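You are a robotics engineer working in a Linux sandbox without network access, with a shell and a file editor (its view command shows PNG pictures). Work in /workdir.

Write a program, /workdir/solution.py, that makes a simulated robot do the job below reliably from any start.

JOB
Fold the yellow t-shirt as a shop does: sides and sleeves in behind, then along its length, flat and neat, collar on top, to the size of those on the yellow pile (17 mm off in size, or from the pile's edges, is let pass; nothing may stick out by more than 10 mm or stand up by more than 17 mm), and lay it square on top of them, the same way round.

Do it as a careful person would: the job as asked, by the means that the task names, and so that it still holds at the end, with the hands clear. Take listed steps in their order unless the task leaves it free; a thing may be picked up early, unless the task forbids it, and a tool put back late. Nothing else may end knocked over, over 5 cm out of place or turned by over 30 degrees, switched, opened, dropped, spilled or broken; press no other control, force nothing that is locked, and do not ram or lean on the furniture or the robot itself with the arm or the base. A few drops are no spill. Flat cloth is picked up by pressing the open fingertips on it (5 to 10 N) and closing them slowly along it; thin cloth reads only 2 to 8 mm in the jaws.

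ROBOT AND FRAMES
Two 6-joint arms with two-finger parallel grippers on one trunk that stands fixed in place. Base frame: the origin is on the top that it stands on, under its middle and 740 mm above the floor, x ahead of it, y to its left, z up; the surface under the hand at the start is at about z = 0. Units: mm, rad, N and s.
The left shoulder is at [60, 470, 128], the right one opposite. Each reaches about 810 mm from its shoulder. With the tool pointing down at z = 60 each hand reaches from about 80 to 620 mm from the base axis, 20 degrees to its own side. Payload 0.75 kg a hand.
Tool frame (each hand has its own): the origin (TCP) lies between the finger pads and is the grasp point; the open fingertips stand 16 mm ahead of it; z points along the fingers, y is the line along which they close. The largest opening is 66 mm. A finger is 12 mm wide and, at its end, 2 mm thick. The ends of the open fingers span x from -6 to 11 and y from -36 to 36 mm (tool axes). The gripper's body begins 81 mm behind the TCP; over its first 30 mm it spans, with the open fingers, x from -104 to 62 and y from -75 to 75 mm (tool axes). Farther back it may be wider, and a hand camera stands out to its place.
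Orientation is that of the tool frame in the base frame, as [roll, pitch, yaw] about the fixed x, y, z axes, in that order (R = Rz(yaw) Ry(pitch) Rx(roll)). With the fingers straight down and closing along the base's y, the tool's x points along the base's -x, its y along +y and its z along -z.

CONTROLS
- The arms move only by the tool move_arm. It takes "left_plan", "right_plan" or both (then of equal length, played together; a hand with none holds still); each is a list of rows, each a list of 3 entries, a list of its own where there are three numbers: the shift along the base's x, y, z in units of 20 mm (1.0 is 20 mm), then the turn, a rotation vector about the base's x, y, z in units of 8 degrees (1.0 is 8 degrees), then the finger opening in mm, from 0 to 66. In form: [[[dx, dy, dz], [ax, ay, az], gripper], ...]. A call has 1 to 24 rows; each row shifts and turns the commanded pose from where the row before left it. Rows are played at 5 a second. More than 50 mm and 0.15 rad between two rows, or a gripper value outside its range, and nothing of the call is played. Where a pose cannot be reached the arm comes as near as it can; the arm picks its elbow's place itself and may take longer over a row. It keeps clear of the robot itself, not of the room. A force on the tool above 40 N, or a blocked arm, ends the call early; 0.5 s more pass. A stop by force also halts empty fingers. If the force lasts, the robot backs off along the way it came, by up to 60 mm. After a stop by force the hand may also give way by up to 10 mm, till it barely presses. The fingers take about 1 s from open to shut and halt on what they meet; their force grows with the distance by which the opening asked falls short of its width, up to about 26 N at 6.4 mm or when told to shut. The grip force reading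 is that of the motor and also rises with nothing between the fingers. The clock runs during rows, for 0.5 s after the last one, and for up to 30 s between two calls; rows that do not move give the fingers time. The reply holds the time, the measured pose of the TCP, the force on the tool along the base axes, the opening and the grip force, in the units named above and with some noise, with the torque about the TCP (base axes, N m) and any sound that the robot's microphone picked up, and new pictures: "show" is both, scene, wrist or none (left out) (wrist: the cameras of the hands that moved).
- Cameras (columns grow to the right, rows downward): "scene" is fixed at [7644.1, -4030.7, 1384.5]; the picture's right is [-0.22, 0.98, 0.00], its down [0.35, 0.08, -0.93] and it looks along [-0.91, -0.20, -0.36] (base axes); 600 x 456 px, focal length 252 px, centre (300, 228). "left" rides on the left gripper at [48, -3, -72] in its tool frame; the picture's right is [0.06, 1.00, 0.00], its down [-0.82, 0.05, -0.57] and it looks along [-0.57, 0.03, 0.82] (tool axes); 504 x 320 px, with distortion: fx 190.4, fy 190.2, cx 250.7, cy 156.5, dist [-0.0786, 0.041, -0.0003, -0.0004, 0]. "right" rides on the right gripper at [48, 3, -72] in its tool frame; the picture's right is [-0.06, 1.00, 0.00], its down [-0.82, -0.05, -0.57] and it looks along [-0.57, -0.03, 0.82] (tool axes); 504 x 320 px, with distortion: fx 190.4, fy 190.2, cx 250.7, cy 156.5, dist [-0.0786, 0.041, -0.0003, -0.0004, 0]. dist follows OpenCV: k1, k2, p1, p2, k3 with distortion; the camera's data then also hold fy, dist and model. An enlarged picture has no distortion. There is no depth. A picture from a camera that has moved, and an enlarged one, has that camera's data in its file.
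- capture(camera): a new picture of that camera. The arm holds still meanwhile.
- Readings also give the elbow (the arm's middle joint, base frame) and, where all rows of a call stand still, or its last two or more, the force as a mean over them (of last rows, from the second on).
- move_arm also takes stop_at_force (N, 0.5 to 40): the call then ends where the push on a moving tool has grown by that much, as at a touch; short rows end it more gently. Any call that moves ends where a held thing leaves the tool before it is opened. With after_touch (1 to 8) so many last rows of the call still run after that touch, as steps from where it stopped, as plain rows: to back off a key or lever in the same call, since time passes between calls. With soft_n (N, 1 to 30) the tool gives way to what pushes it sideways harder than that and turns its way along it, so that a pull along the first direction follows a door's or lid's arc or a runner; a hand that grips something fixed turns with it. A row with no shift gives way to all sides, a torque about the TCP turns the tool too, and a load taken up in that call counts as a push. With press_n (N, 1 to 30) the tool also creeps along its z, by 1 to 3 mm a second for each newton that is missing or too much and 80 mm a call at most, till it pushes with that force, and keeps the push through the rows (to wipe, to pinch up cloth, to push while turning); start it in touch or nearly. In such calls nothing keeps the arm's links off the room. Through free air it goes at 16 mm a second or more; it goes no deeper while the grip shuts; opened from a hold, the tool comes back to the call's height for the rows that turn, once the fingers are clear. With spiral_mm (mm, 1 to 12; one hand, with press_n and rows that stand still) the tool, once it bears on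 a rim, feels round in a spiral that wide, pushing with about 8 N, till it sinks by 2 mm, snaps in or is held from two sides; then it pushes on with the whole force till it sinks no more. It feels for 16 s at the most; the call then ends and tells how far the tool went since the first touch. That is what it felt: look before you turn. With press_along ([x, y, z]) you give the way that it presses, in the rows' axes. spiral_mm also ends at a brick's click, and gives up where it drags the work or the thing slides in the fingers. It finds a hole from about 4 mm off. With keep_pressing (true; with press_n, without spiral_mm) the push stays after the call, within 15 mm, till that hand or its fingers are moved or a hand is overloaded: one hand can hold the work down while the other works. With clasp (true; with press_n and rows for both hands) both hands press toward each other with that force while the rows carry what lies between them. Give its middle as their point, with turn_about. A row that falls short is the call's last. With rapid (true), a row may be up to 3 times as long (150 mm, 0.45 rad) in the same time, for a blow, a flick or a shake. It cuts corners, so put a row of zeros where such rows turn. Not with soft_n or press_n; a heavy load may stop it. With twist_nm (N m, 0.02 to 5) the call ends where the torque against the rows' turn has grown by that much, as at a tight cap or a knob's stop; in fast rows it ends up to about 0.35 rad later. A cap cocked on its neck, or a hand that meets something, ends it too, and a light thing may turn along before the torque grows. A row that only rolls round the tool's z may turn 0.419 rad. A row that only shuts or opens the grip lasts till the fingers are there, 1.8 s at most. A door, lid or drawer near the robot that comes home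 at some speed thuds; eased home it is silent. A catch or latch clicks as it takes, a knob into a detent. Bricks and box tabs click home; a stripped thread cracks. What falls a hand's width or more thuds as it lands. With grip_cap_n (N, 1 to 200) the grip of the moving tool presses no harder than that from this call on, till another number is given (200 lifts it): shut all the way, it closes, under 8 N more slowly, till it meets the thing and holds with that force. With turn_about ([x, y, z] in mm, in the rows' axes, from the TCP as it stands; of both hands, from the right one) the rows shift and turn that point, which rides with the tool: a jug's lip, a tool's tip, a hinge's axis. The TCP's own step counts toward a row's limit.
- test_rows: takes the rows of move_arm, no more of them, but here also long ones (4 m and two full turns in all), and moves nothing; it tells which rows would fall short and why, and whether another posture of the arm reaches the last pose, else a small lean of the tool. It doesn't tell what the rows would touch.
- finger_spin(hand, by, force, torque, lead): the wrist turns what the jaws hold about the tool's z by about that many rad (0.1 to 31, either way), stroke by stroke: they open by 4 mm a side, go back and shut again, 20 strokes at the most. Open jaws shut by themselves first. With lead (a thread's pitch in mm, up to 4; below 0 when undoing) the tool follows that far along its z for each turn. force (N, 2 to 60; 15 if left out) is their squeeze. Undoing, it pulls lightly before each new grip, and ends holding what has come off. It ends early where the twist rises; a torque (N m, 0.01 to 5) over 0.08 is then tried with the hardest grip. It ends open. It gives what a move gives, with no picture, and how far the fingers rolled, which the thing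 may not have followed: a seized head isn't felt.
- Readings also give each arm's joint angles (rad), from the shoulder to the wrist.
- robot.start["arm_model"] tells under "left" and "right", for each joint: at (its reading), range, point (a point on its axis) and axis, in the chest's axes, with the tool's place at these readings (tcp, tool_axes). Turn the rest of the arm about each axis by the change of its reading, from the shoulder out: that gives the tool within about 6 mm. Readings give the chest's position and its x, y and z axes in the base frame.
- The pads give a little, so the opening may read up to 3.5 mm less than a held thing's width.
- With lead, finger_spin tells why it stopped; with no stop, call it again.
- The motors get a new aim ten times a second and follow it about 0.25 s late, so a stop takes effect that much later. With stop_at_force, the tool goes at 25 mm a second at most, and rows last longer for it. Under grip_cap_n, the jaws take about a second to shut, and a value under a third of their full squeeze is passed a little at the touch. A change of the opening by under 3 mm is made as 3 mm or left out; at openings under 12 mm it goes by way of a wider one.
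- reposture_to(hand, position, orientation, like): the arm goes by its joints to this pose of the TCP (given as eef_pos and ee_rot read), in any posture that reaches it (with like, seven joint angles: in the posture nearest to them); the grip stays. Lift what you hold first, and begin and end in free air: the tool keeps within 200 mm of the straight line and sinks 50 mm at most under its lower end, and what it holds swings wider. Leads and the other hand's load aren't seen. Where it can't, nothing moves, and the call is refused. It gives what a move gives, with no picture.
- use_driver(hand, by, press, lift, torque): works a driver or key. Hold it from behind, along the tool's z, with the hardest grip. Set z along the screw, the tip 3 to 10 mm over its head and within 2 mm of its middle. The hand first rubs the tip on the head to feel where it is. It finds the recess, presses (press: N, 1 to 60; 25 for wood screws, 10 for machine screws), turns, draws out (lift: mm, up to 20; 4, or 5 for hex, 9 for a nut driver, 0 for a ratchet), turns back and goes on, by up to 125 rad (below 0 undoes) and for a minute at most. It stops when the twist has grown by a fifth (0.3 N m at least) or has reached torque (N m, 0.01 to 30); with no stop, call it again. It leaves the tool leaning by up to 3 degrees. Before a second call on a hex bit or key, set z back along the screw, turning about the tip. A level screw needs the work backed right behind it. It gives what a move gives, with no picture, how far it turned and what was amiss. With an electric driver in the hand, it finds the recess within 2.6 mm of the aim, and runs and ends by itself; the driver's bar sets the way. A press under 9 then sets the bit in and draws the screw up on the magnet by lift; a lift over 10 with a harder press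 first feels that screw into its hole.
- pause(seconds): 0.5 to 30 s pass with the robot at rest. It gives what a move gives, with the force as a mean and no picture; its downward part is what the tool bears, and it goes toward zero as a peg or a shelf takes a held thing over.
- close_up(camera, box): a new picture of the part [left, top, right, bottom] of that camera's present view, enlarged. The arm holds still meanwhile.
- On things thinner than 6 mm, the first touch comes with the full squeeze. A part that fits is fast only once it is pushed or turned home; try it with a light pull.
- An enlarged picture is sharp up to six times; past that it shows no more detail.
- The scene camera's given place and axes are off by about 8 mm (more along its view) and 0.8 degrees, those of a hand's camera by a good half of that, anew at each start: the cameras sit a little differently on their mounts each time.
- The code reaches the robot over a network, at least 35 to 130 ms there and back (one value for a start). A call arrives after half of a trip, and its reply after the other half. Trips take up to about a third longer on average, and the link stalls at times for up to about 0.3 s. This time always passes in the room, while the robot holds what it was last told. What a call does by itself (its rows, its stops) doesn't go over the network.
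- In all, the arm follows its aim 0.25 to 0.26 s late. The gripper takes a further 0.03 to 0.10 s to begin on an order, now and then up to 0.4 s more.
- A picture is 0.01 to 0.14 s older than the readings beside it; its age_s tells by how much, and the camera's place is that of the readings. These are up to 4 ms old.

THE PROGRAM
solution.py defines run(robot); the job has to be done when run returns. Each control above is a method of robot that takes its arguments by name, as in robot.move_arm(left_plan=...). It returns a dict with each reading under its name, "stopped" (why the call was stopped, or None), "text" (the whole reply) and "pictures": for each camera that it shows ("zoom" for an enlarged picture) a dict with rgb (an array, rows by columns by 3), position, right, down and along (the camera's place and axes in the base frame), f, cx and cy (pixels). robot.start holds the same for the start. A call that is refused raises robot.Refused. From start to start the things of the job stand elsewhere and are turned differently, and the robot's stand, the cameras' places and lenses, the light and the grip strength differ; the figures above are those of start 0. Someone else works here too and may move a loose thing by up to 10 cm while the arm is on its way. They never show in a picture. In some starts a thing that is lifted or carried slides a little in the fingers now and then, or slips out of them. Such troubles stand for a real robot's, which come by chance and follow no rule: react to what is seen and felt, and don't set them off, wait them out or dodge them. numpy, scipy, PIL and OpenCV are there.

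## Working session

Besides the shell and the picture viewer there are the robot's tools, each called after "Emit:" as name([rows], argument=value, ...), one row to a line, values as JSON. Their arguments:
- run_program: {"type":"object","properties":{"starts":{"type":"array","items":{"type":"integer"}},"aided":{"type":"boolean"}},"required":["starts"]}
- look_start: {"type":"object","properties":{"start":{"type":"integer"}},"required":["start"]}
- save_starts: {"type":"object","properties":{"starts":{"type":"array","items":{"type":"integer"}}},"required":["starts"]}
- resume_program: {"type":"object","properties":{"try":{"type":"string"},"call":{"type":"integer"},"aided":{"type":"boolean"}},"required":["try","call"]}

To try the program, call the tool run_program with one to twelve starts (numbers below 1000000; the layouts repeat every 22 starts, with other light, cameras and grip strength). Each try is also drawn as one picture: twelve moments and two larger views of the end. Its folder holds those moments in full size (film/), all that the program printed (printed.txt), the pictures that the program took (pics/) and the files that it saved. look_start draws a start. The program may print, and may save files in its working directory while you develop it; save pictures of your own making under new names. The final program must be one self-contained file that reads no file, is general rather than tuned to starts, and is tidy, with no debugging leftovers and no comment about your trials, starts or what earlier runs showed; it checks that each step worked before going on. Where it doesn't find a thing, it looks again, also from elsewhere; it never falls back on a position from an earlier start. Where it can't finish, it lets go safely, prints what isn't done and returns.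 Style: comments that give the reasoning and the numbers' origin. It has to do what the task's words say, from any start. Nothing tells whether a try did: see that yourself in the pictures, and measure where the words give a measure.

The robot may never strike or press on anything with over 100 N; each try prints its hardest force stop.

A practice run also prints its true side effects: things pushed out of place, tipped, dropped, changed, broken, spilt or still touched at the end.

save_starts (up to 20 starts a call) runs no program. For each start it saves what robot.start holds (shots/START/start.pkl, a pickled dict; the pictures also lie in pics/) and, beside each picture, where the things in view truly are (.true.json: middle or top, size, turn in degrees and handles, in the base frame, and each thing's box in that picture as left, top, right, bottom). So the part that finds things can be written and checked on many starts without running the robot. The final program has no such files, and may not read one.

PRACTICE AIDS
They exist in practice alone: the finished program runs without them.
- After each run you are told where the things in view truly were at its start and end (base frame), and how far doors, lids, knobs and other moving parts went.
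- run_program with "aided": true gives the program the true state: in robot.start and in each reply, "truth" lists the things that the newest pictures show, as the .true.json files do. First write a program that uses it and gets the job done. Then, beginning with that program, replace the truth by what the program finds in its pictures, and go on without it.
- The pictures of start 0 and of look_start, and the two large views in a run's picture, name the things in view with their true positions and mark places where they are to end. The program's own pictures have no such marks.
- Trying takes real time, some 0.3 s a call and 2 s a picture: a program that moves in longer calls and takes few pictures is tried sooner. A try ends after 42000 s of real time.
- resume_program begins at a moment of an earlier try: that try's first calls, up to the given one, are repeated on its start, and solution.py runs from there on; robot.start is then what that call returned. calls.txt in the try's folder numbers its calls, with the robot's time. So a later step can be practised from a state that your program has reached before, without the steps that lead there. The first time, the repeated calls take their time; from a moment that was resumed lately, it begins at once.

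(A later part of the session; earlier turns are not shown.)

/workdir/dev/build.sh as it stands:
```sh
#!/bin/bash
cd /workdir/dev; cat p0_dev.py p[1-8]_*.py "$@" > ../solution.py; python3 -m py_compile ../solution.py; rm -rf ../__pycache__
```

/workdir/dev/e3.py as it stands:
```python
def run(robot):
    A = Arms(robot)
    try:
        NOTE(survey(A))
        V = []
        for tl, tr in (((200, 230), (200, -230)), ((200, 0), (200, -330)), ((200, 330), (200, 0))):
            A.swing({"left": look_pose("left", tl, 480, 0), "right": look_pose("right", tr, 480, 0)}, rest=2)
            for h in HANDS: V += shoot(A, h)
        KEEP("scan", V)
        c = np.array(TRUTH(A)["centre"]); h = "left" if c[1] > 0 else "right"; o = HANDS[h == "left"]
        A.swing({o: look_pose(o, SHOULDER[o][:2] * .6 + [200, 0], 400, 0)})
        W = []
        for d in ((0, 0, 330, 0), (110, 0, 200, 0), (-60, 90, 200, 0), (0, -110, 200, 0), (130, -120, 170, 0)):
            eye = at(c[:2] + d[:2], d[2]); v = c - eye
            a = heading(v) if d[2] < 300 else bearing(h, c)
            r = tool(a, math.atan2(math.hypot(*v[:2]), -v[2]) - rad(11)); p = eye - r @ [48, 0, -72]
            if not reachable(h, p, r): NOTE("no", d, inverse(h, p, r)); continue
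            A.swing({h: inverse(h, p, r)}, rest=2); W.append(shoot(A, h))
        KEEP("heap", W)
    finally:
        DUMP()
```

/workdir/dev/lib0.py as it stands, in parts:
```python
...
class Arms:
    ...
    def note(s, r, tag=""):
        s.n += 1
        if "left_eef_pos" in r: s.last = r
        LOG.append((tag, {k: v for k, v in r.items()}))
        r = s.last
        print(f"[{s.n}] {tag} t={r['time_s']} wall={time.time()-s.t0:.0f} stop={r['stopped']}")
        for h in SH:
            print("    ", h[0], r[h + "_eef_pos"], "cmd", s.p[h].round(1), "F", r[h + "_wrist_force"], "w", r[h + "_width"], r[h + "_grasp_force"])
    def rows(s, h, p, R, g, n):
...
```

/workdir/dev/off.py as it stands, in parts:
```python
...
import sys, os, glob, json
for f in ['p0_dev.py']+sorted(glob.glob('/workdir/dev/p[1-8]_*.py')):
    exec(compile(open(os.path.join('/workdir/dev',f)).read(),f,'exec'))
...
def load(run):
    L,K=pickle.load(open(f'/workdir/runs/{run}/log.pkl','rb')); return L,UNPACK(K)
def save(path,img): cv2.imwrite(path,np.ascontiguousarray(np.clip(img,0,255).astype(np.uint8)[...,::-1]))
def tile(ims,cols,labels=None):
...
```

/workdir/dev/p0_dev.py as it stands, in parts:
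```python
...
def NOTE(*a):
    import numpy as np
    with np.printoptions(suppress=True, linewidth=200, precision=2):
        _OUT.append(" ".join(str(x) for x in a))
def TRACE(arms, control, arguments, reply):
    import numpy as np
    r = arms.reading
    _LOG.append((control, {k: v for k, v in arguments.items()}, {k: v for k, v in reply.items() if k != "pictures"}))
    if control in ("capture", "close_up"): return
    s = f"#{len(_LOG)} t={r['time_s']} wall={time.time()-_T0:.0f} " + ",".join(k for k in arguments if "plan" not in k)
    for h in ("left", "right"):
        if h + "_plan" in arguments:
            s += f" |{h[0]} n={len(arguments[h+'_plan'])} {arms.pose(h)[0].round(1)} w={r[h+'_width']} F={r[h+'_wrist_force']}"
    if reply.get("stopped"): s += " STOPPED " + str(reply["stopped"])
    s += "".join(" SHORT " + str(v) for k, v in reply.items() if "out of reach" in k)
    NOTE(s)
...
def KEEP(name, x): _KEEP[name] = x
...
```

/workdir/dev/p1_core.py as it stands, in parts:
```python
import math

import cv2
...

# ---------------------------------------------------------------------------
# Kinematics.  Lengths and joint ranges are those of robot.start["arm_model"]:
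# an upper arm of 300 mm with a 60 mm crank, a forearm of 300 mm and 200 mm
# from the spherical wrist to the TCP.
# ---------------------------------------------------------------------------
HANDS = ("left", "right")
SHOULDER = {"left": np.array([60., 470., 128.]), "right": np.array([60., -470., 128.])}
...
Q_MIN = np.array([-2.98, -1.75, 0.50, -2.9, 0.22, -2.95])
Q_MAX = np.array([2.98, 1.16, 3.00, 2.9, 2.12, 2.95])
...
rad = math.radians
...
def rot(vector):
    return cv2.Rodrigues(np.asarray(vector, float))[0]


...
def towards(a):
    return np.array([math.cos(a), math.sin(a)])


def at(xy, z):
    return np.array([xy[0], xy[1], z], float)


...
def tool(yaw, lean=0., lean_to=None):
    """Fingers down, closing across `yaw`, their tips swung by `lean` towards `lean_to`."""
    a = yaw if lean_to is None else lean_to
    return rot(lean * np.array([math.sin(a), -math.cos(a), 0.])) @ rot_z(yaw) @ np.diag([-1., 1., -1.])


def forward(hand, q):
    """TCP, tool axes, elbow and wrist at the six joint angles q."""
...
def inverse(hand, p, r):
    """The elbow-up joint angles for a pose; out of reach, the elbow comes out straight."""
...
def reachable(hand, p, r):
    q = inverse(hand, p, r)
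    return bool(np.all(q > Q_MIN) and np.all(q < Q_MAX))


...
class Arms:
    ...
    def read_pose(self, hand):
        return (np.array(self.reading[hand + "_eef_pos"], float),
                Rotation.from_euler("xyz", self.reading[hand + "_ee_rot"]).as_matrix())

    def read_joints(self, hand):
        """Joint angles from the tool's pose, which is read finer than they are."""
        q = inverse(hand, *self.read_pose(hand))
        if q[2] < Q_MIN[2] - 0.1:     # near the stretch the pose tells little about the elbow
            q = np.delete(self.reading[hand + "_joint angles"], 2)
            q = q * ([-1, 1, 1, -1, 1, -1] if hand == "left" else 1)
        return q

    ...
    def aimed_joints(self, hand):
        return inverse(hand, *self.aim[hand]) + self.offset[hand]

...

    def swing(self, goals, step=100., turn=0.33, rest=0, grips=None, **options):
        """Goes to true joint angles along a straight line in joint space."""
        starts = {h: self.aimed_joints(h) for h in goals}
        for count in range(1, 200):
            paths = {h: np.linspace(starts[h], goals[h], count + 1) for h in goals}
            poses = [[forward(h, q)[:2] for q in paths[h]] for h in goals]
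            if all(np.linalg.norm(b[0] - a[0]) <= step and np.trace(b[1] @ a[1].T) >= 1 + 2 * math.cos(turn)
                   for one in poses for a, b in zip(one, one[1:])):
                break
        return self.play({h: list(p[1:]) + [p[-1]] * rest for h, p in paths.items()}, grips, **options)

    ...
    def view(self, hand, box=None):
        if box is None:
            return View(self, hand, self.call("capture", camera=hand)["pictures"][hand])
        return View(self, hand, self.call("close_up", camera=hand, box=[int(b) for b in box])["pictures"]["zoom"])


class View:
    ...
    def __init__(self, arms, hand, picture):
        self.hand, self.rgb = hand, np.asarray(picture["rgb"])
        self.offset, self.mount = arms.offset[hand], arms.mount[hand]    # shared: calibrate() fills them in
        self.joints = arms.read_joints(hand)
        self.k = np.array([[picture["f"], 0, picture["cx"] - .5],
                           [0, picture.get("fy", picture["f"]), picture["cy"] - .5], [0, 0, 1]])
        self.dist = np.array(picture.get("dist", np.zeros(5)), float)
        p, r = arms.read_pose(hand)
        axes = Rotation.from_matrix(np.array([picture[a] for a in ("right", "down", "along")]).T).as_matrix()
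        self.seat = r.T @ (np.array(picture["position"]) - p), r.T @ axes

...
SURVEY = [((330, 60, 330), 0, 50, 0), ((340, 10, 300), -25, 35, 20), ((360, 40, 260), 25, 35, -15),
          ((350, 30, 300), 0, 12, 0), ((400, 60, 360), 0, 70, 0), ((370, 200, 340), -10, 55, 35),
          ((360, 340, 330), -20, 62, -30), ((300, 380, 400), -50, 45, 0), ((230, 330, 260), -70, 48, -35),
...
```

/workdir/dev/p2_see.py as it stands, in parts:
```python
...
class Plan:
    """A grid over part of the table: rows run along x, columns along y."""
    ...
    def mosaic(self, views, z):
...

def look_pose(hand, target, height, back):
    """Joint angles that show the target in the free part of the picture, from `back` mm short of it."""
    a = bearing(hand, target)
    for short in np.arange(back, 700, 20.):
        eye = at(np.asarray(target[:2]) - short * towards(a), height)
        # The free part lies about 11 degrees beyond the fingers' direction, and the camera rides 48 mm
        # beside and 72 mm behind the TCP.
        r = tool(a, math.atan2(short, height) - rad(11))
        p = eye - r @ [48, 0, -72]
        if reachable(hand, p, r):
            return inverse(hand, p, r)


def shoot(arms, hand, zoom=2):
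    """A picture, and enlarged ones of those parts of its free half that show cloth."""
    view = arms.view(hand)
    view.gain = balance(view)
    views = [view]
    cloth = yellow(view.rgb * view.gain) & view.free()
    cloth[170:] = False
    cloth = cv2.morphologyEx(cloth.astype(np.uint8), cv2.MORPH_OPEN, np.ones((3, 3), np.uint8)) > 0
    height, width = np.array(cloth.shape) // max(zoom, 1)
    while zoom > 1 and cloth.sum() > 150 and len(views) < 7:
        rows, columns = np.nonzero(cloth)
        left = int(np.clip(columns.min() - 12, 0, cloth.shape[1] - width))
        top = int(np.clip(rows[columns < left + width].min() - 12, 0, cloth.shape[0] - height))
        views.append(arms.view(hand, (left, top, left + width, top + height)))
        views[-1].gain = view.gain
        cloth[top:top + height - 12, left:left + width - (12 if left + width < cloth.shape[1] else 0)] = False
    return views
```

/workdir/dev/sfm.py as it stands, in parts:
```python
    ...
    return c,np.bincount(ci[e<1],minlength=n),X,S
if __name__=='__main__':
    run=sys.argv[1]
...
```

```bash
cd /workdir/dev && python3 - <<'EOF'
s=open('p1_core.py').read()
s=s.replace('((350, 30, 300), 0, 12, 0)','((320, 60, 250), 0, 15, 0)')
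s=s.replace('''

# ---------------------------------------------------------------------------
# The two arms.''','''

def body(hand, q):
    """The arm as balls (x, y, z, radius): links of about 40 mm, and the gripper's wide body."""
    p, r, elbow, wrist = forward(hand, q)
    balls = [(*(elbow + (wrist - elbow) * t), 42) for t in (0, .25, .5, .75, 1)]
    return np.array(balls + [(*(p + r @ c), size) for c, size in (
        ((0, 0, -150), 55), ((0, 40, -100), 45), ((0, -40, -100), 45), ((-70, 0, -105), 42),
        ((45, 0, -85), 28), ((0, 0, -50), 38), ((0, 0, -5), 25))])


def pole_gap(hand, q):
    """Room between the arm and the robot's pole, which stands on the origin and is 45 mm in radius."""
    balls = body(hand, q)
    return (np.hypot(balls[:, 0], balls[:, 1]) - balls[:, 3]).min() - 45


def arm_gap(joints):
    """Room between the two arms."""
    a, b = (body(hand, joints[hand]) for hand in HANDS)
    return (np.linalg.norm(a[:, None, :3] - b[:, :3], axis=2) - a[:, 3:] - b[:, 3]).min()


def other(hand):
    return HANDS[hand == "left"]


# ---------------------------------------------------------------------------
# The two arms.''',1)
open('p1_core.py','w').write(s)
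s=open('p2_see.py').read()
a=s.index('def look_pose');b=s.index('def shoot')
s=s[:a]+'''class Lookouts:
    """Safe poses from which the hand cameras look down on the table."""

    def __init__(self, arms):
        self.arms, self.poses = arms, {}
        for hand, sign in zip(HANDS, (1, -1)):
            found = []
            for height, out, swing, yaw, lean in itertools.product(
                    (330, 410, 490), range(120, 500, 60), range(-170, 30, 16), (-70, -35, 0, 35, 70), (-12, 0, 12, 24)):
                eye = at(SHOULDER[hand][:2] + out * towards(sign * rad(swing)), height)
                r = tool(sign * rad(swing + yaw), rad(lean))
                p = eye - r @ [48, 0, -72]      # where the camera rides on the hand
                # Things as tall as 265 mm stand beyond 400 mm; the other hand keeps to its own side.
                if sign * p[1] > 60 and (abs(p[0]) < 380 or p[2] > 320) and reachable(hand, p, r):
                    q = inverse(hand, p, r)
                    if pole_gap(hand, q) > 40:
                        found.append((q, eye, r))
            self.poses[hand] = [np.array(x) for x in zip(*found)]

    def quality(self, hand, spots):
        """How well each pose shows each spot: best from straight above and near."""
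        _, eye, r = self.poses[hand]
        ray = spots[None] - eye[:, None]
        v = ray @ r
        # Clear of the fingers and inside the picture: from 3 degrees short of the fingers' direction
        # to 24 beyond it, and 42 degrees to each side.
        beyond = np.degrees(np.arctan2(-v[..., 0], v[..., 2]))
        aside = np.degrees(np.arctan2(np.abs(v[..., 1]), np.hypot(v[..., 0], v[..., 2])))
        far = np.linalg.norm(ray, axis=2)
        return (beyond > -3) * (beyond < 24) * (aside < 42) * (ray[..., 2] / far) ** 2 * np.minimum(450 / far, 1)

    def scan(self, spots, hands=HANDS, enough=0.6, rounds=4, zoom=2):
        """Pictures that together show all the spots, chosen one after another for what they add."""
        arms = self.arms
        spots = np.c_[np.asarray(spots)[:, :2], np.zeros(len(spots))]
        qualities = {h: np.minimum(self.quality(h, spots), enough) for h in hands}
        have, views = np.zeros(len(spots)), []
        for _ in range(rounds):
            goals = {}
            for hand in sorted(hands, key=lambda h: -np.maximum(qualities[h] - have, 0).mean(1).max()):
                joints = self.poses[hand][0]
                gain = np.maximum(qualities[hand] - have, 0).mean(1)
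                worth = gain / (1 + 0.12 * np.abs(joints - arms.aimed_joints(hand)).max(1))
                for k in np.argsort(-worth)[:60]:
                    if gain[k] > 0.012 and arms.clear({**goals, hand: joints[k]}):
                        goals[hand] = joints[k]
                        have = np.maximum(have, qualities[hand][k])
                        break
            if not goals:
                break
            arms.swing(goals, rest=1)
            for hand in goals:
                views += shoot(arms, hand, zoom)
        return views


'''+s[b:]
open('p2_see.py','w').write(s)
s=open('p1_core.py').read()
s=s.replace('import math\n','import itertools\nimport math\n',1)
s=s.replace('''    def swing(self''','''    def clear(self, goals, room=25):
        """Whether a swing to these joint angles keeps off the pole, the other arm and what lies on the table."""
        starts = {h: self.aimed_joints(h) for h in HANDS}
        floor = {h: min(forward(h, starts[h])[0][2], forward(h, goals[h])[0][2], 170) - 25 for h in goals}
        for t in np.linspace(0, 1, 12)[1:]:
            joints = {h: starts[h] + t * (goals.get(h, starts[h]) - starts[h]) for h in HANDS}
            if arm_gap(joints) < room or any(pole_gap(h, joints[h]) < room / 2
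                                             or forward(h, joints[h])[0][2] < floor[h] for h in goals):
                return False
        return True

    def swing(self''',1)
open('p1_core.py','w').write(s)
s=open('e3.py').read()
a=s.index('        V = []');b=s.index('        KEEP("scan"')
s=s[:a]+'''        L = Lookouts(A); NOTE({h: len(L.poses[h][0]) for h in HANDS})
        V = L.scan(np.mgrid[-100:561:40, -400:401:40].reshape(2, -1).T, rounds=5, enough=.55)
'''+s[b:]
s=s.replace('look_pose(o, SHOULDER[o][:2] * .6 + [200, 0], 400, 0)','inverse(o, at(SHOULDER[o][:2] * .8 + [200, 0], 350), tool(0))')
s=s.replace('if not reachable(h, p, r):','if not reachable(h, p, r) or not A.clear({h: inverse(h, p, r)}):')
open('e3.py','w').write(s)
EOF
cat > fake.py <<'EOF'
# kinematic stand-in for dry runs: no physics, pictures of a plain table with an optional plan-view texture
from off import *
import off
class Fake:
    class Refused(Exception): pass
    def __init__(s,start=13):
        s.start=pickle.load(open(f'/workdir/shots/{start}/start.pkl','rb')); s.t=0; s.rows=0
        s.start['truth']=json.load(open(f'/workdir/shots/{start}/pics/000_scene.true.json'))['things']
        s.P={h:(np.array(s.start[h+'_eef_pos']),Rotation.from_euler('xyz',s.start[h+'_ee_rot']).as_matrix()) for h in HANDS}
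        s.g={h:66. for h in HANDS}; s.seat={}; s.tex=None
        for h in HANDS:
            p=s.start['pictures'][h]; P,R=s.P[h]
            s.seat[h]=(R.T@(p['position']-P),R.T@np.array([p['right'],p['down'],p['along']]).T)
    def rep(s,**k):
        r=dict(stopped=None,text='',time_s=round(s.t,1),pictures={},truth=s.start['truth'])
        for h in HANDS:
            r[h+'_eef_pos']=s.P[h][0].tolist();r[h+'_ee_rot']=Rotation.from_matrix(s.P[h][1]).as_euler('xyz').tolist()
            r[h+'_width']=max(s.g[h],4);r[h+'_wrist_force']=[0,0,0];r[h+'_grasp_force']=0
            r[h+'_joint angles']=np.insert(inverse(h,*s.P[h])*([-1,1,1,-1,1,-1] if h=='left' else 1),2,0)
        r.update(k);return r
    def move_arm(s,left_plan=None,right_plan=None,rapid=False,press_n=None,stop_at_force=None,**k):
        pl={h:p for h,p in zip(HANDS,(left_plan,right_plan)) if p}
        n={len(p) for p in pl.values()};assert len(n)==1;n=n.pop();assert 1<=n<=24
        assert not(rapid and press_n)
        for i in range(n):
            for h,p in pl.items():
                d,a,g=p[i];m=3 if rapid else 1
                assert np.linalg.norm(d)*20<=50*m and np.linalg.norm(a)*rad(8)<=.15*m and 0<=g<=66,p[i]
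                s.P[h]=(s.P[h][0]+np.array(d)*20,rot(np.array(a)*rad(8))@s.P[h][1]);s.g[h]=g
                q=inverse(h,*s.P[h])
                if not(np.all(q>Q_MIN-[.07,.06,.2,.1,.2,.1]) and np.all(q<Q_MAX+.07)): print('FAKE unreachable',h,q,s.P[h][0],'call',len(off._LOG)+1)
                if pole_gap(h,q)<0: print('FAKE pole',h,s.P[h][0],'call',len(off._LOG)+1)
            if arm_gap({h:inverse(h,*s.P[h]) for h in HANDS})<0: print('FAKE arms',[s.P[h][0] for h in HANDS],'call',len(off._LOG)+1)
        if press_n:
            for h in pl: p,r=s.P[h]; s.P[h]=(at(p,16*-r[2,2]+2),r)
        s.t+=n*.2+.6;return s.rep()
    def pause(s,seconds): s.t+=seconds;return s.rep()
    def pic(s,h,box=None):
        p=dict(s.start['pictures'][h]);P,R=s.P[h];p['position']=P+R@s.seat[h][0];M=R@s.seat[h][1];p['right'],p['down'],p['along']=M.T
        p['dist']=np.zeros(5);p['fy']=p['f']
        if box: z=504/(box[2]-box[0]);p['f']=p['fy']=p['f']*z;p['cx']=(p['cx']-box[0])*z;p['cy']=(p['cy']-box[1])*z
        p['rgb']=np.full((320,504,3),170,np.uint8)
        if s.tex is not None:
            v,u=np.mgrid[:320,:504];d=np.dstack([(u+.5-p['cx'])/p['f'],(v+.5-p['cy'])/p['f'],np.ones(u.shape)])@M.T
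            xy=p['position'][:2]+d[...,:2]*(p['position'][2]/np.maximum(-d[...,2:],1e-3))
            pl,img=s.tex;ij=((xy-pl.origin)/pl.cell).astype(np.float32)
            p['rgb']=cv2.remap(np.clip(img*.85,0,255).astype(np.uint8),ij[...,1],ij[...,0],cv2.INTER_LINEAR,borderValue=(170,170,170))
        return p
    def capture(s,camera): return s.rep(pictures={camera:s.pic(camera)})
    def close_up(s,camera,box): return s.rep(pictures={'zoom':s.pic(camera,box)})
def dry(exp,start=13,tex=None):
    os.makedirs('/tmp/dry',exist_ok=True);os.chdir('/tmp/dry')
    exec(compile(open('/workdir/dev/'+exp).read(),exp,'exec'),off.__dict__)
    F=Fake(start);F.tex=tex;off.run(F);print('sim time',F.t)
if __name__=='__main__': dry(sys.argv[1],int(sys.argv[2]) if len(sys.argv)>2 else 13)
EOF
./build.sh e3.py; time python3 fake.py e3.py; tail -18 /tmp/dry/log.txt | cut -c1-170
```

```text
sim time 38.00000000000001
#16 t=11.0 wall=0 rapid |l n=5 [350. 190. 300.] w=66.0 F=[0, 0, 0] |r n=5 [400. -60. 360.] w=66.0 F=[0, 0, 0]
#19 t=12.6 wall=0 rapid |l n=5 [330.  60. 330.] w=66.0 F=[0, 0, 0] |r n=5 [ 370. -200.  340.] w=66.0 F=[0, 0, 0]
#22 t=14.4 wall=0 rapid |l n=6 [340.  10. 300.] w=66.0 F=[0, 0, 0] |r n=6 [ 360. -340.  330.] w=66.0 F=[0, 0, 0]
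#25 t=16.4 wall=0 rapid |l n=7 [360.  40. 260.] w=66.0 F=[0, 0, 0] |r n=7 [ 300. -380.  400.] w=66.0 F=[0, 0, 0]
#28 t=18.0 wall=0 rapid |l n=5 [320.  60. 250.] w=66.0 F=[0, 0, 0] |r n=5 [ 230. -330.  260.] w=66.0 F=[0, 0, 0]
#31 t=19.8 wall=0 rapid |l n=6 [400.  60. 360.] w=66.0 F=[0, 0, 0] |r n=6 [ 250. -320.  230.] w=66.0 F=[0, 0, 0]
#34 t=21.8 wall=0 rapid |l n=7 [370. 200. 340.] w=66.0 F=[0, 0, 0] |r n=7 [ 340. -330.  230.] w=66.0 F=[0, 0, 0]
{'left': 0, 'right': 0}
{'left': 2605, 'right': 2605}
#37 t=23.6 wall=6 rapid |l n=6 [ 36.5 138.6 443.7] w=66.0 F=[0, 0, 0] |r n=6 [  53.  -196.3  443.7] w=66.0 F=[0, 0, 0]
#40 t=25.2 wall=6 rapid |l n=5 [ 32.7 211.1 338. ] w=66.0 F=[0, 0, 0] |r n=5 [ 343.1 -126.7  349.6] w=66.0 F=[0, 0, 0]
#43 t=27.2 wall=6 rapid |l n=7 [216.8 343.4 338. ] w=66.0 F=[0, 0, 0] |r n=7 [ -55.8 -305.1  338. ] w=66.0 F=[0, 0, 0]
#46 t=28.6 wall=6 rapid |r n=4 [ 248. -376.  350.] w=66.0 F=[0, 0, 0]
#47 t=30.4 wall=6 rapid |l n=6 [206.1  57.5 250.2] w=66.0 F=[0, 0, 0]
#49 t=32.8 wall=6 rapid |l n=9 [234.4  89.  150. ] w=66.0 F=[0, 0, 0]
#51 t=35.4 wall=6 rapid |l n=10 [174.  120.6 149.5] w=66.0 F=[0, 0, 0]
#53 t=38.0 wall=6 rapid |l n=10 [195.   49.6 150. ] w=66.0 F=[0, 0, 0]
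no (130, -120, 170, 0) [-1.06  1.1   0.2  -0.33  2.48  2.63]
real	0m5.799s
user	0m6.725s
sys	0m1.121s
```

Emit:
run_program(starts=[13,57,79,17,0,16], aided=true)

```text
start 13: the program ran to its end; ended at 54 s after 65 calls; force stops 0; side effects: none; picture: runs/009_start13/film.png
truly, at the start (base frame, mm): yellow t-shirt middle [195.0, 89.0, 24.0], its own corners (two of the hem, then the upper outer ends) [[177.0, 113.0, 1.0], [174.0, 88.0, 1.0], [235.0, 52.0, 1.0], [114.0, 73.0, 7.0]], the middle of its top edge [251.0, 112.0, 10.0], 24% lying open; tape roll middle [531.0, -497.0, 24.0], turned -90.0 degrees; folded yellow t-shirt middle [229.0, -265.0, 52.0], turned -118.0 degrees; folded yellow t-shirt middle [225.0, -260.0, 31.0], turned -117.0 degrees; folded yellow t-shirt middle [228.0, -268.0, 10.0], turned -120.0 degrees; forme leaflet middle [552.0, -788.0, 133.0], turned 0.0 degrees; card box middle [761.0, -476.0, 18.0], turned 98.0 degrees
truly, at the end (base frame, mm): yellow t-shirt middle [195.0, 89.0, 24.0], its own corners (two of the hem, then the upper outer ends) [[177.0, 113.0, 1.0], [174.0, 88.0, 1.0], [235.0, 52.0, 1.0], [114.0, 73.0, 7.0]], the middle of its top edge [251.0, 112.0, 10.0], 24% lying open; folded yellow t-shirt middle [229.0, -265.0, 52.0], turned -118.0 degrees; folded yellow t-shirt middle [225.0, -260.0, 31.0], turned -117.0 degrees; folded yellow t-shirt middle [228.0, -268.0, 10.0], turned -120.0 degrees; tape roll middle [531.0, -497.0, 24.0], turned -90.0 degrees

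start 57: the program ran to its end; ended at 57 s after 66 calls; force stops 0; side effects: none; picture: runs/009_start57/film.png
truly, at the start (base frame, mm): yellow t-shirt middle [195.0, 89.0, 24.0], its own corners (two of the hem, then the upper outer ends) [[177.0, 113.0, 1.0], [174.0, 88.0, 1.0], [235.0, 52.0, 1.0], [114.0, 73.0, 7.0]], the middle of its top edge [251.0, 112.0, 10.0], 24% lying open; tape roll middle [531.0, -497.0, 24.0], turned -90.0 degrees; folded yellow t-shirt middle [229.0, -265.0, 52.0], turned -118.0 degrees; folded yellow t-shirt middle [225.0, -260.0, 31.0], turned -117.0 degrees; folded yellow t-shirt middle [228.0, -268.0, 10.0], turned -120.0 degrees; forme leaflet middle [552.0, -788.0, 133.0], turned 0.0 degrees; card box middle [761.0, -476.0, 18.0], turned 98.0 degrees
truly, at the end (base frame, mm): yellow t-shirt middle [195.0, 89.0, 24.0], its own corners (two of the hem, then the upper outer ends) [[177.0, 113.0, 1.0], [174.0, 88.0, 1.0], [235.0, 52.0, 1.0], [114.0, 73.0, 7.0]], the middle of its top edge [251.0, 112.0, 10.0], 24% lying open; folded yellow t-shirt middle [229.0, -265.0, 52.0], turned -118.0 degrees; folded yellow t-shirt middle [225.0, -260.0, 31.0], turned -117.0 degrees; folded yellow t-shirt middle [228.0, -268.0, 10.0], turned -120.0 degrees; tape roll middle [531.0, -497.0, 24.0], turned -90.0 degrees

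start 79: the program ran to its end; ended at 54 s after 65 calls; force stops 0; side effects: none; picture: runs/009_start79/film.png
truly, at the start (base frame, mm): yellow t-shirt middle [195.0, 89.0, 24.0], its own corners (two of the hem, then the upper outer ends) [[177.0, 113.0, 1.0], [174.0, 88.0, 1.0], [235.0, 52.0, 1.0], [114.0, 73.0, 7.0]], the middle of its top edge [251.0, 112.0, 10.0], 24% lying open; tape roll middle [531.0, -497.0, 24.0], turned -90.0 degrees; folded yellow t-shirt middle [229.0, -265.0, 52.0], turned -118.0 degrees; folded yellow t-shirt middle [225.0, -260.0, 31.0], turned -117.0 degrees; folded yellow t-shirt middle [228.0, -268.0, 10.0], turned -120.0 degrees; forme leaflet middle [552.0, -788.0, 133.0], turned 0.0 degrees; card box middle [761.0, -476.0, 18.0], turned 98.0 degrees
truly, at the end (base frame, mm): yellow t-shirt middle [195.0, 89.0, 24.0], its own corners (two of the hem, then the upper outer ends) [[177.0, 113.0, 1.0], [174.0, 88.0, 1.0], [235.0, 52.0, 1.0], [114.0, 73.0, 7.0]], the middle of its top edge [251.0, 112.0, 10.0], 24% lying open; folded yellow t-shirt middle [229.0, -265.0, 52.0], turned -118.0 degrees; folded yellow t-shirt middle [225.0, -260.0, 31.0], turned -117.0 degrees; folded yellow t-shirt middle [228.0, -268.0, 10.0], turned -120.0 degrees; tape roll middle [531.0, -497.0, 24.0], turned -90.0 degrees

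start 17: the program ran to its end; ended at 55 s after 63 calls; force stops 0; side effects: none; picture: runs/009_start17/film.png
truly, at the start (base frame, mm): 
truly, at the end (base frame, mm): yellow t-shirt middle [20.0, -179.0, 24.0], its own corners (two of the hem, then the upper outer ends) [[22.0, -209.0, 1.0], [38.0, -189.0, 1.0], [5.0, -126.0, 1.0], [97.0, -208.0, 7.0]], the middle of its top edge [-40.0, -169.0, 10.0], 23% lying open; folded yellow t-shirt middle [38.0, 229.0, 52.0], turned 100.0 degrees; folded yellow t-shirt middle [37.0, 228.0, 31.0], turned 101.0 degrees; folded yellow t-shirt middle [32.0, 235.0, 10.0], turned 99.0 degrees

start 0: the program ran to its end; ended at 53 s after 65 calls; force stops 0; side effects: none; picture: runs/009_start0/film.png
truly, at the start (base frame, mm): tape roll middle [491.0, -406.0, 24.0], turned -88.0 degrees; forme leaflet middle [521.0, -697.0, 133.0], turned 2.0 degrees; card box middle [720.0, -378.0, 18.0], turned 100.0 degrees
truly, at the end (base frame, mm): yellow t-shirt middle [137.0, 153.0, 24.0], its own corners (two of the hem, then the upper outer ends) [[125.0, 181.0, 1.0], [117.0, 157.0, 1.0], [169.0, 108.0, 1.0], [55.0, 154.0, 7.0]], the middle of its top edge [197.0, 163.0, 10.0], 23% lying open; folded yellow t-shirt middle [167.0, -211.0, 52.0], turned -59.0 degrees; folded yellow t-shirt middle [166.0, -216.0, 31.0], turned -58.0 degrees; folded yellow t-shirt middle [174.0, -218.0, 10.0], turned -60.0 degrees; tape roll middle [491.0, -406.0, 24.0], turned -88.0 degrees

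start 16: the program ran to its end; ended at 53 s after 65 calls; force stops 0; side effects: none; picture: runs/009_start16/film.png
truly, at the start (base frame, mm): yellow t-shirt middle [72.0, 226.0, 24.0], its own corners (two of the hem, then the upper outer ends) [[67.0, 257.0, 1.0], [53.0, 235.0, 1.0], [92.0, 176.0, 1.0], [-7.0, 248.0, 7.0]], the middle of its top edge [132.0, 222.0, 10.0], 23% lying open; tape roll middle [495.0, -413.0, 24.0], turned -87.0 degrees; forme leaflet middle [528.0, -703.0, 133.0], turned 3.0 degrees; card box middle [724.0, -383.0, 18.0], turned 101.0 degrees; folded yellow t-shirt middle [253.0, -103.0, 52.0], turned -103.0 degrees; folded yellow t-shirt middle [250.0, -107.0, 31.0], turned -102.0 degrees; folded yellow t-shirt middle [255.0, -112.0, 10.0], turned -104.0 degrees
truly, at the end (base frame, mm): yellow t-shirt middle [72.0, 226.0, 24.0], its own corners (two of the hem, then the upper outer ends) [[67.0, 257.0, 1.0], [53.0, 235.0, 1.0], [92.0, 176.0, 1.0], [-7.0, 248.0, 7.0]], the middle of its top edge [132.0, 222.0, 10.0], 23% lying open; folded yellow t-shirt middle [253.0, -103.0, 52.0], turned -103.0 degrees; folded yellow t-shirt middle [250.0, -107.0, 31.0], turned -102.0 degrees; folded yellow t-shirt middle [255.0, -112.0, 10.0], turned -104.0 degrees; tape roll middle [495.0, -413.0, 24.0], turned -87.0 degrees
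```

```bash
cd /workdir/dev; R=$(ls -d ../runs/*_start57 | tail -1 | sed 's/.*runs.//;s/_.*//'); echo $R; for s in 13 57 79 17 0 16; do grep -A5 '^cal' ../runs/${R}_start$s/log.txt | tr -d '\n' | cut -c1-400; echo; grep -E "STOP|SHORT" ../runs/${R}_start$s/log.txt | cut -c1-300; tail -1 ../runs/${R}_start$s/log.txt | cut -c1-100; done
cat > t2.py <<'EOF'
from off import *
R=sys.argv[1]
ims=[];hp=[]
for s in (13,57,79,17,0,16):
    L,K=load(f'{R}_start{s}')
    T=[x for c,a,r in L for x in r.get('truth',[])]
    P=Plan((200,0),np.array([400,500]),1.6)
    m,ok=P.mosaic(K['scan'],62 if s in(57,79,17) else 0); m=np.ascontiguousarray(m.clip(0,255).astype(np.uint8))
    pile=max([x for x in T if 'folded' in x['name']],key=lambda x:x['centre'][2])
    a=rad(pile['yaw']);c=np.array(pile['centre'][:2])
    pts=np.array([c+i*94.5*towards(a)+j*114.5*towards(a+math.pi/2) for i,j in((1,1),(1,-1),(-1,-1),(-1,1))])
    cv2.polylines(m,[(((pts-P.origin)/P.cell)[:,::-1]*16).astype(np.int32)],True,(255,0,0),1,cv2.LINE_AA,4)
    ims.append(m[::-1,::-1])
save('/tmp/a.png',tile(ims,3))
L,K=load(f'{R}_start13')
save('/tmp/b.png',tile([v.rgb[::-1,::-1] for w in K['heap'] for v in w[:3]],3))
EOF
python3 t2.py $R
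```

```text
009
cal [[-0.26 -0.03  0.19 -0.18 -1.22  1.89  0.04 -0.7   0.06] [-1.49 -0.24  0.19  3.3   0.83  1.04 -0.    0.44  0.02]] [[-0.5 -1.5  4.6] [-1.9  1.6 -2.3]] sd [[0.04 0.05 0.05 0.01 0.02 0.24] [0.03 0.06 0.06 0.02 0.03 0.24]] n 2055 0.22188071986240746{'left': 1005, 'right': 676}{'left': 2605, 'right': 2605}

no (130, -120, 170, 0) [-1.06  1.1   0.2  -0.33  2.48  2.63]
cal [[-0.17  0.04  0.12 -0.19 -1.2   2.06  0.08 -0.39  0.09] [-1.39 -0.3   0.2   3.25  0.86  1.13  0.02  0.26  0.06]] [[-3.  -4.2 -6.7] [ 6.1 -3.9  0.9]] sd [[0.03 0.06 0.05 0.01 0.02 0.24] [0.03 0.06 0.06 0.02 0.02 0.24]] n 1856 0.28054973592252386{'left': 843, 'right': 605}{'left': 2605, 'right': 2605}

no (130, -120, 170, 0) [-1.06  1.1   0.2  -0.33  2.48  2.63]
cal [[-0.16  0.08  0.15 -0.2  -1.22  2.56  0.09  0.11  0.02] [-1.41 -0.15  0.13  3.29  0.74  0.39  0.23  0.4   0.01]] [[  1.6   5.6  -3.4] [  6.8   1.1 -10.7]] sd [[0.05 0.06 0.05 0.01 0.02 0.24] [0.05 0.09 0.08 0.02 0.04 0.24]] n 1287 0.23142180247606522{'left': 716, 'right': 346}{'left': 2605, 'right': 2605}

no (130, -120, 170, 0) [-1.06  1.1   0.2  -0.33  2.48  2.63]
cal [[-0.46 -0.08 -0.08  1.15 -0.41 -0.67 -0.18 -0.29 -0.01] [ 0.11 -0.18  0.26 -0.65 -0.69 -2.09 -0.34  0.15 -0.07]] [[-3.5 -0.8 -0.3] [-2.6  1.7  4.1]] sd [[0.03 0.07 0.06 0.01 0.02 0.24] [0.03 0.07 0.06 0.01 0.02 0.24]] n 2820 0.2539941816202419{'left': 1134, 'right': 1093}{'left': 2605, 'right': 2605}

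#60 t=55.1 wall=155 rapid |r n=6 [  88.8 -242.   148.2] w=66.0 F=[-0.6, 2.4, 4.8]
cal [[ 0.23  0.16  0.39  0.06 -0.93 -3.45 -0.17  0.26 -0.1 ] [-0.02  0.08  0.17  0.89 -1.57 -0.06 -0.61  0.25  0.02]] [[ 5.1  0.8  1.4] [ 0.5 -2.5 -1. ]] sd [[0.04 0.06 0.06 0.02 0.02 0.24] [0.04 0.08 0.08 0.02 0.03 0.24]] n 1427 0.2735917347860983{'left': 596, 'right': 502}{'left': 2605, 'right': 2605}

#63 t=53.0 wall=151 rapid |l n=13 [205.1  90.2 143.3] w=66.0 F=[-11.0, 20.8, -4.8]
cal [[ 1.77 -0.23 -0.23 -2.93  0.91 -0.85  0.12  0.07  0.  ] [ 1.06 -0.24  0.1  -0.66 -3.18  1.34  0.24 -0.32  0.03]] [[-3.8 -2.2  3. ] [ 9.3  1.5 -5.1]] sd [[0.04 0.06 0.06 0.01 0.02 0.24] [0.04 0.06 0.06 0.01 0.02 0.24]] n 1764 0.23351414947588645{'left': 700, 'right': 749}{'left': 2605, 'right': 2605}

#63 t=52.9 wall=156 rapid |l n=13 [139.5 164.3 146. ] w=66.0 F=[-5.8, 12.0, -2.5]
```

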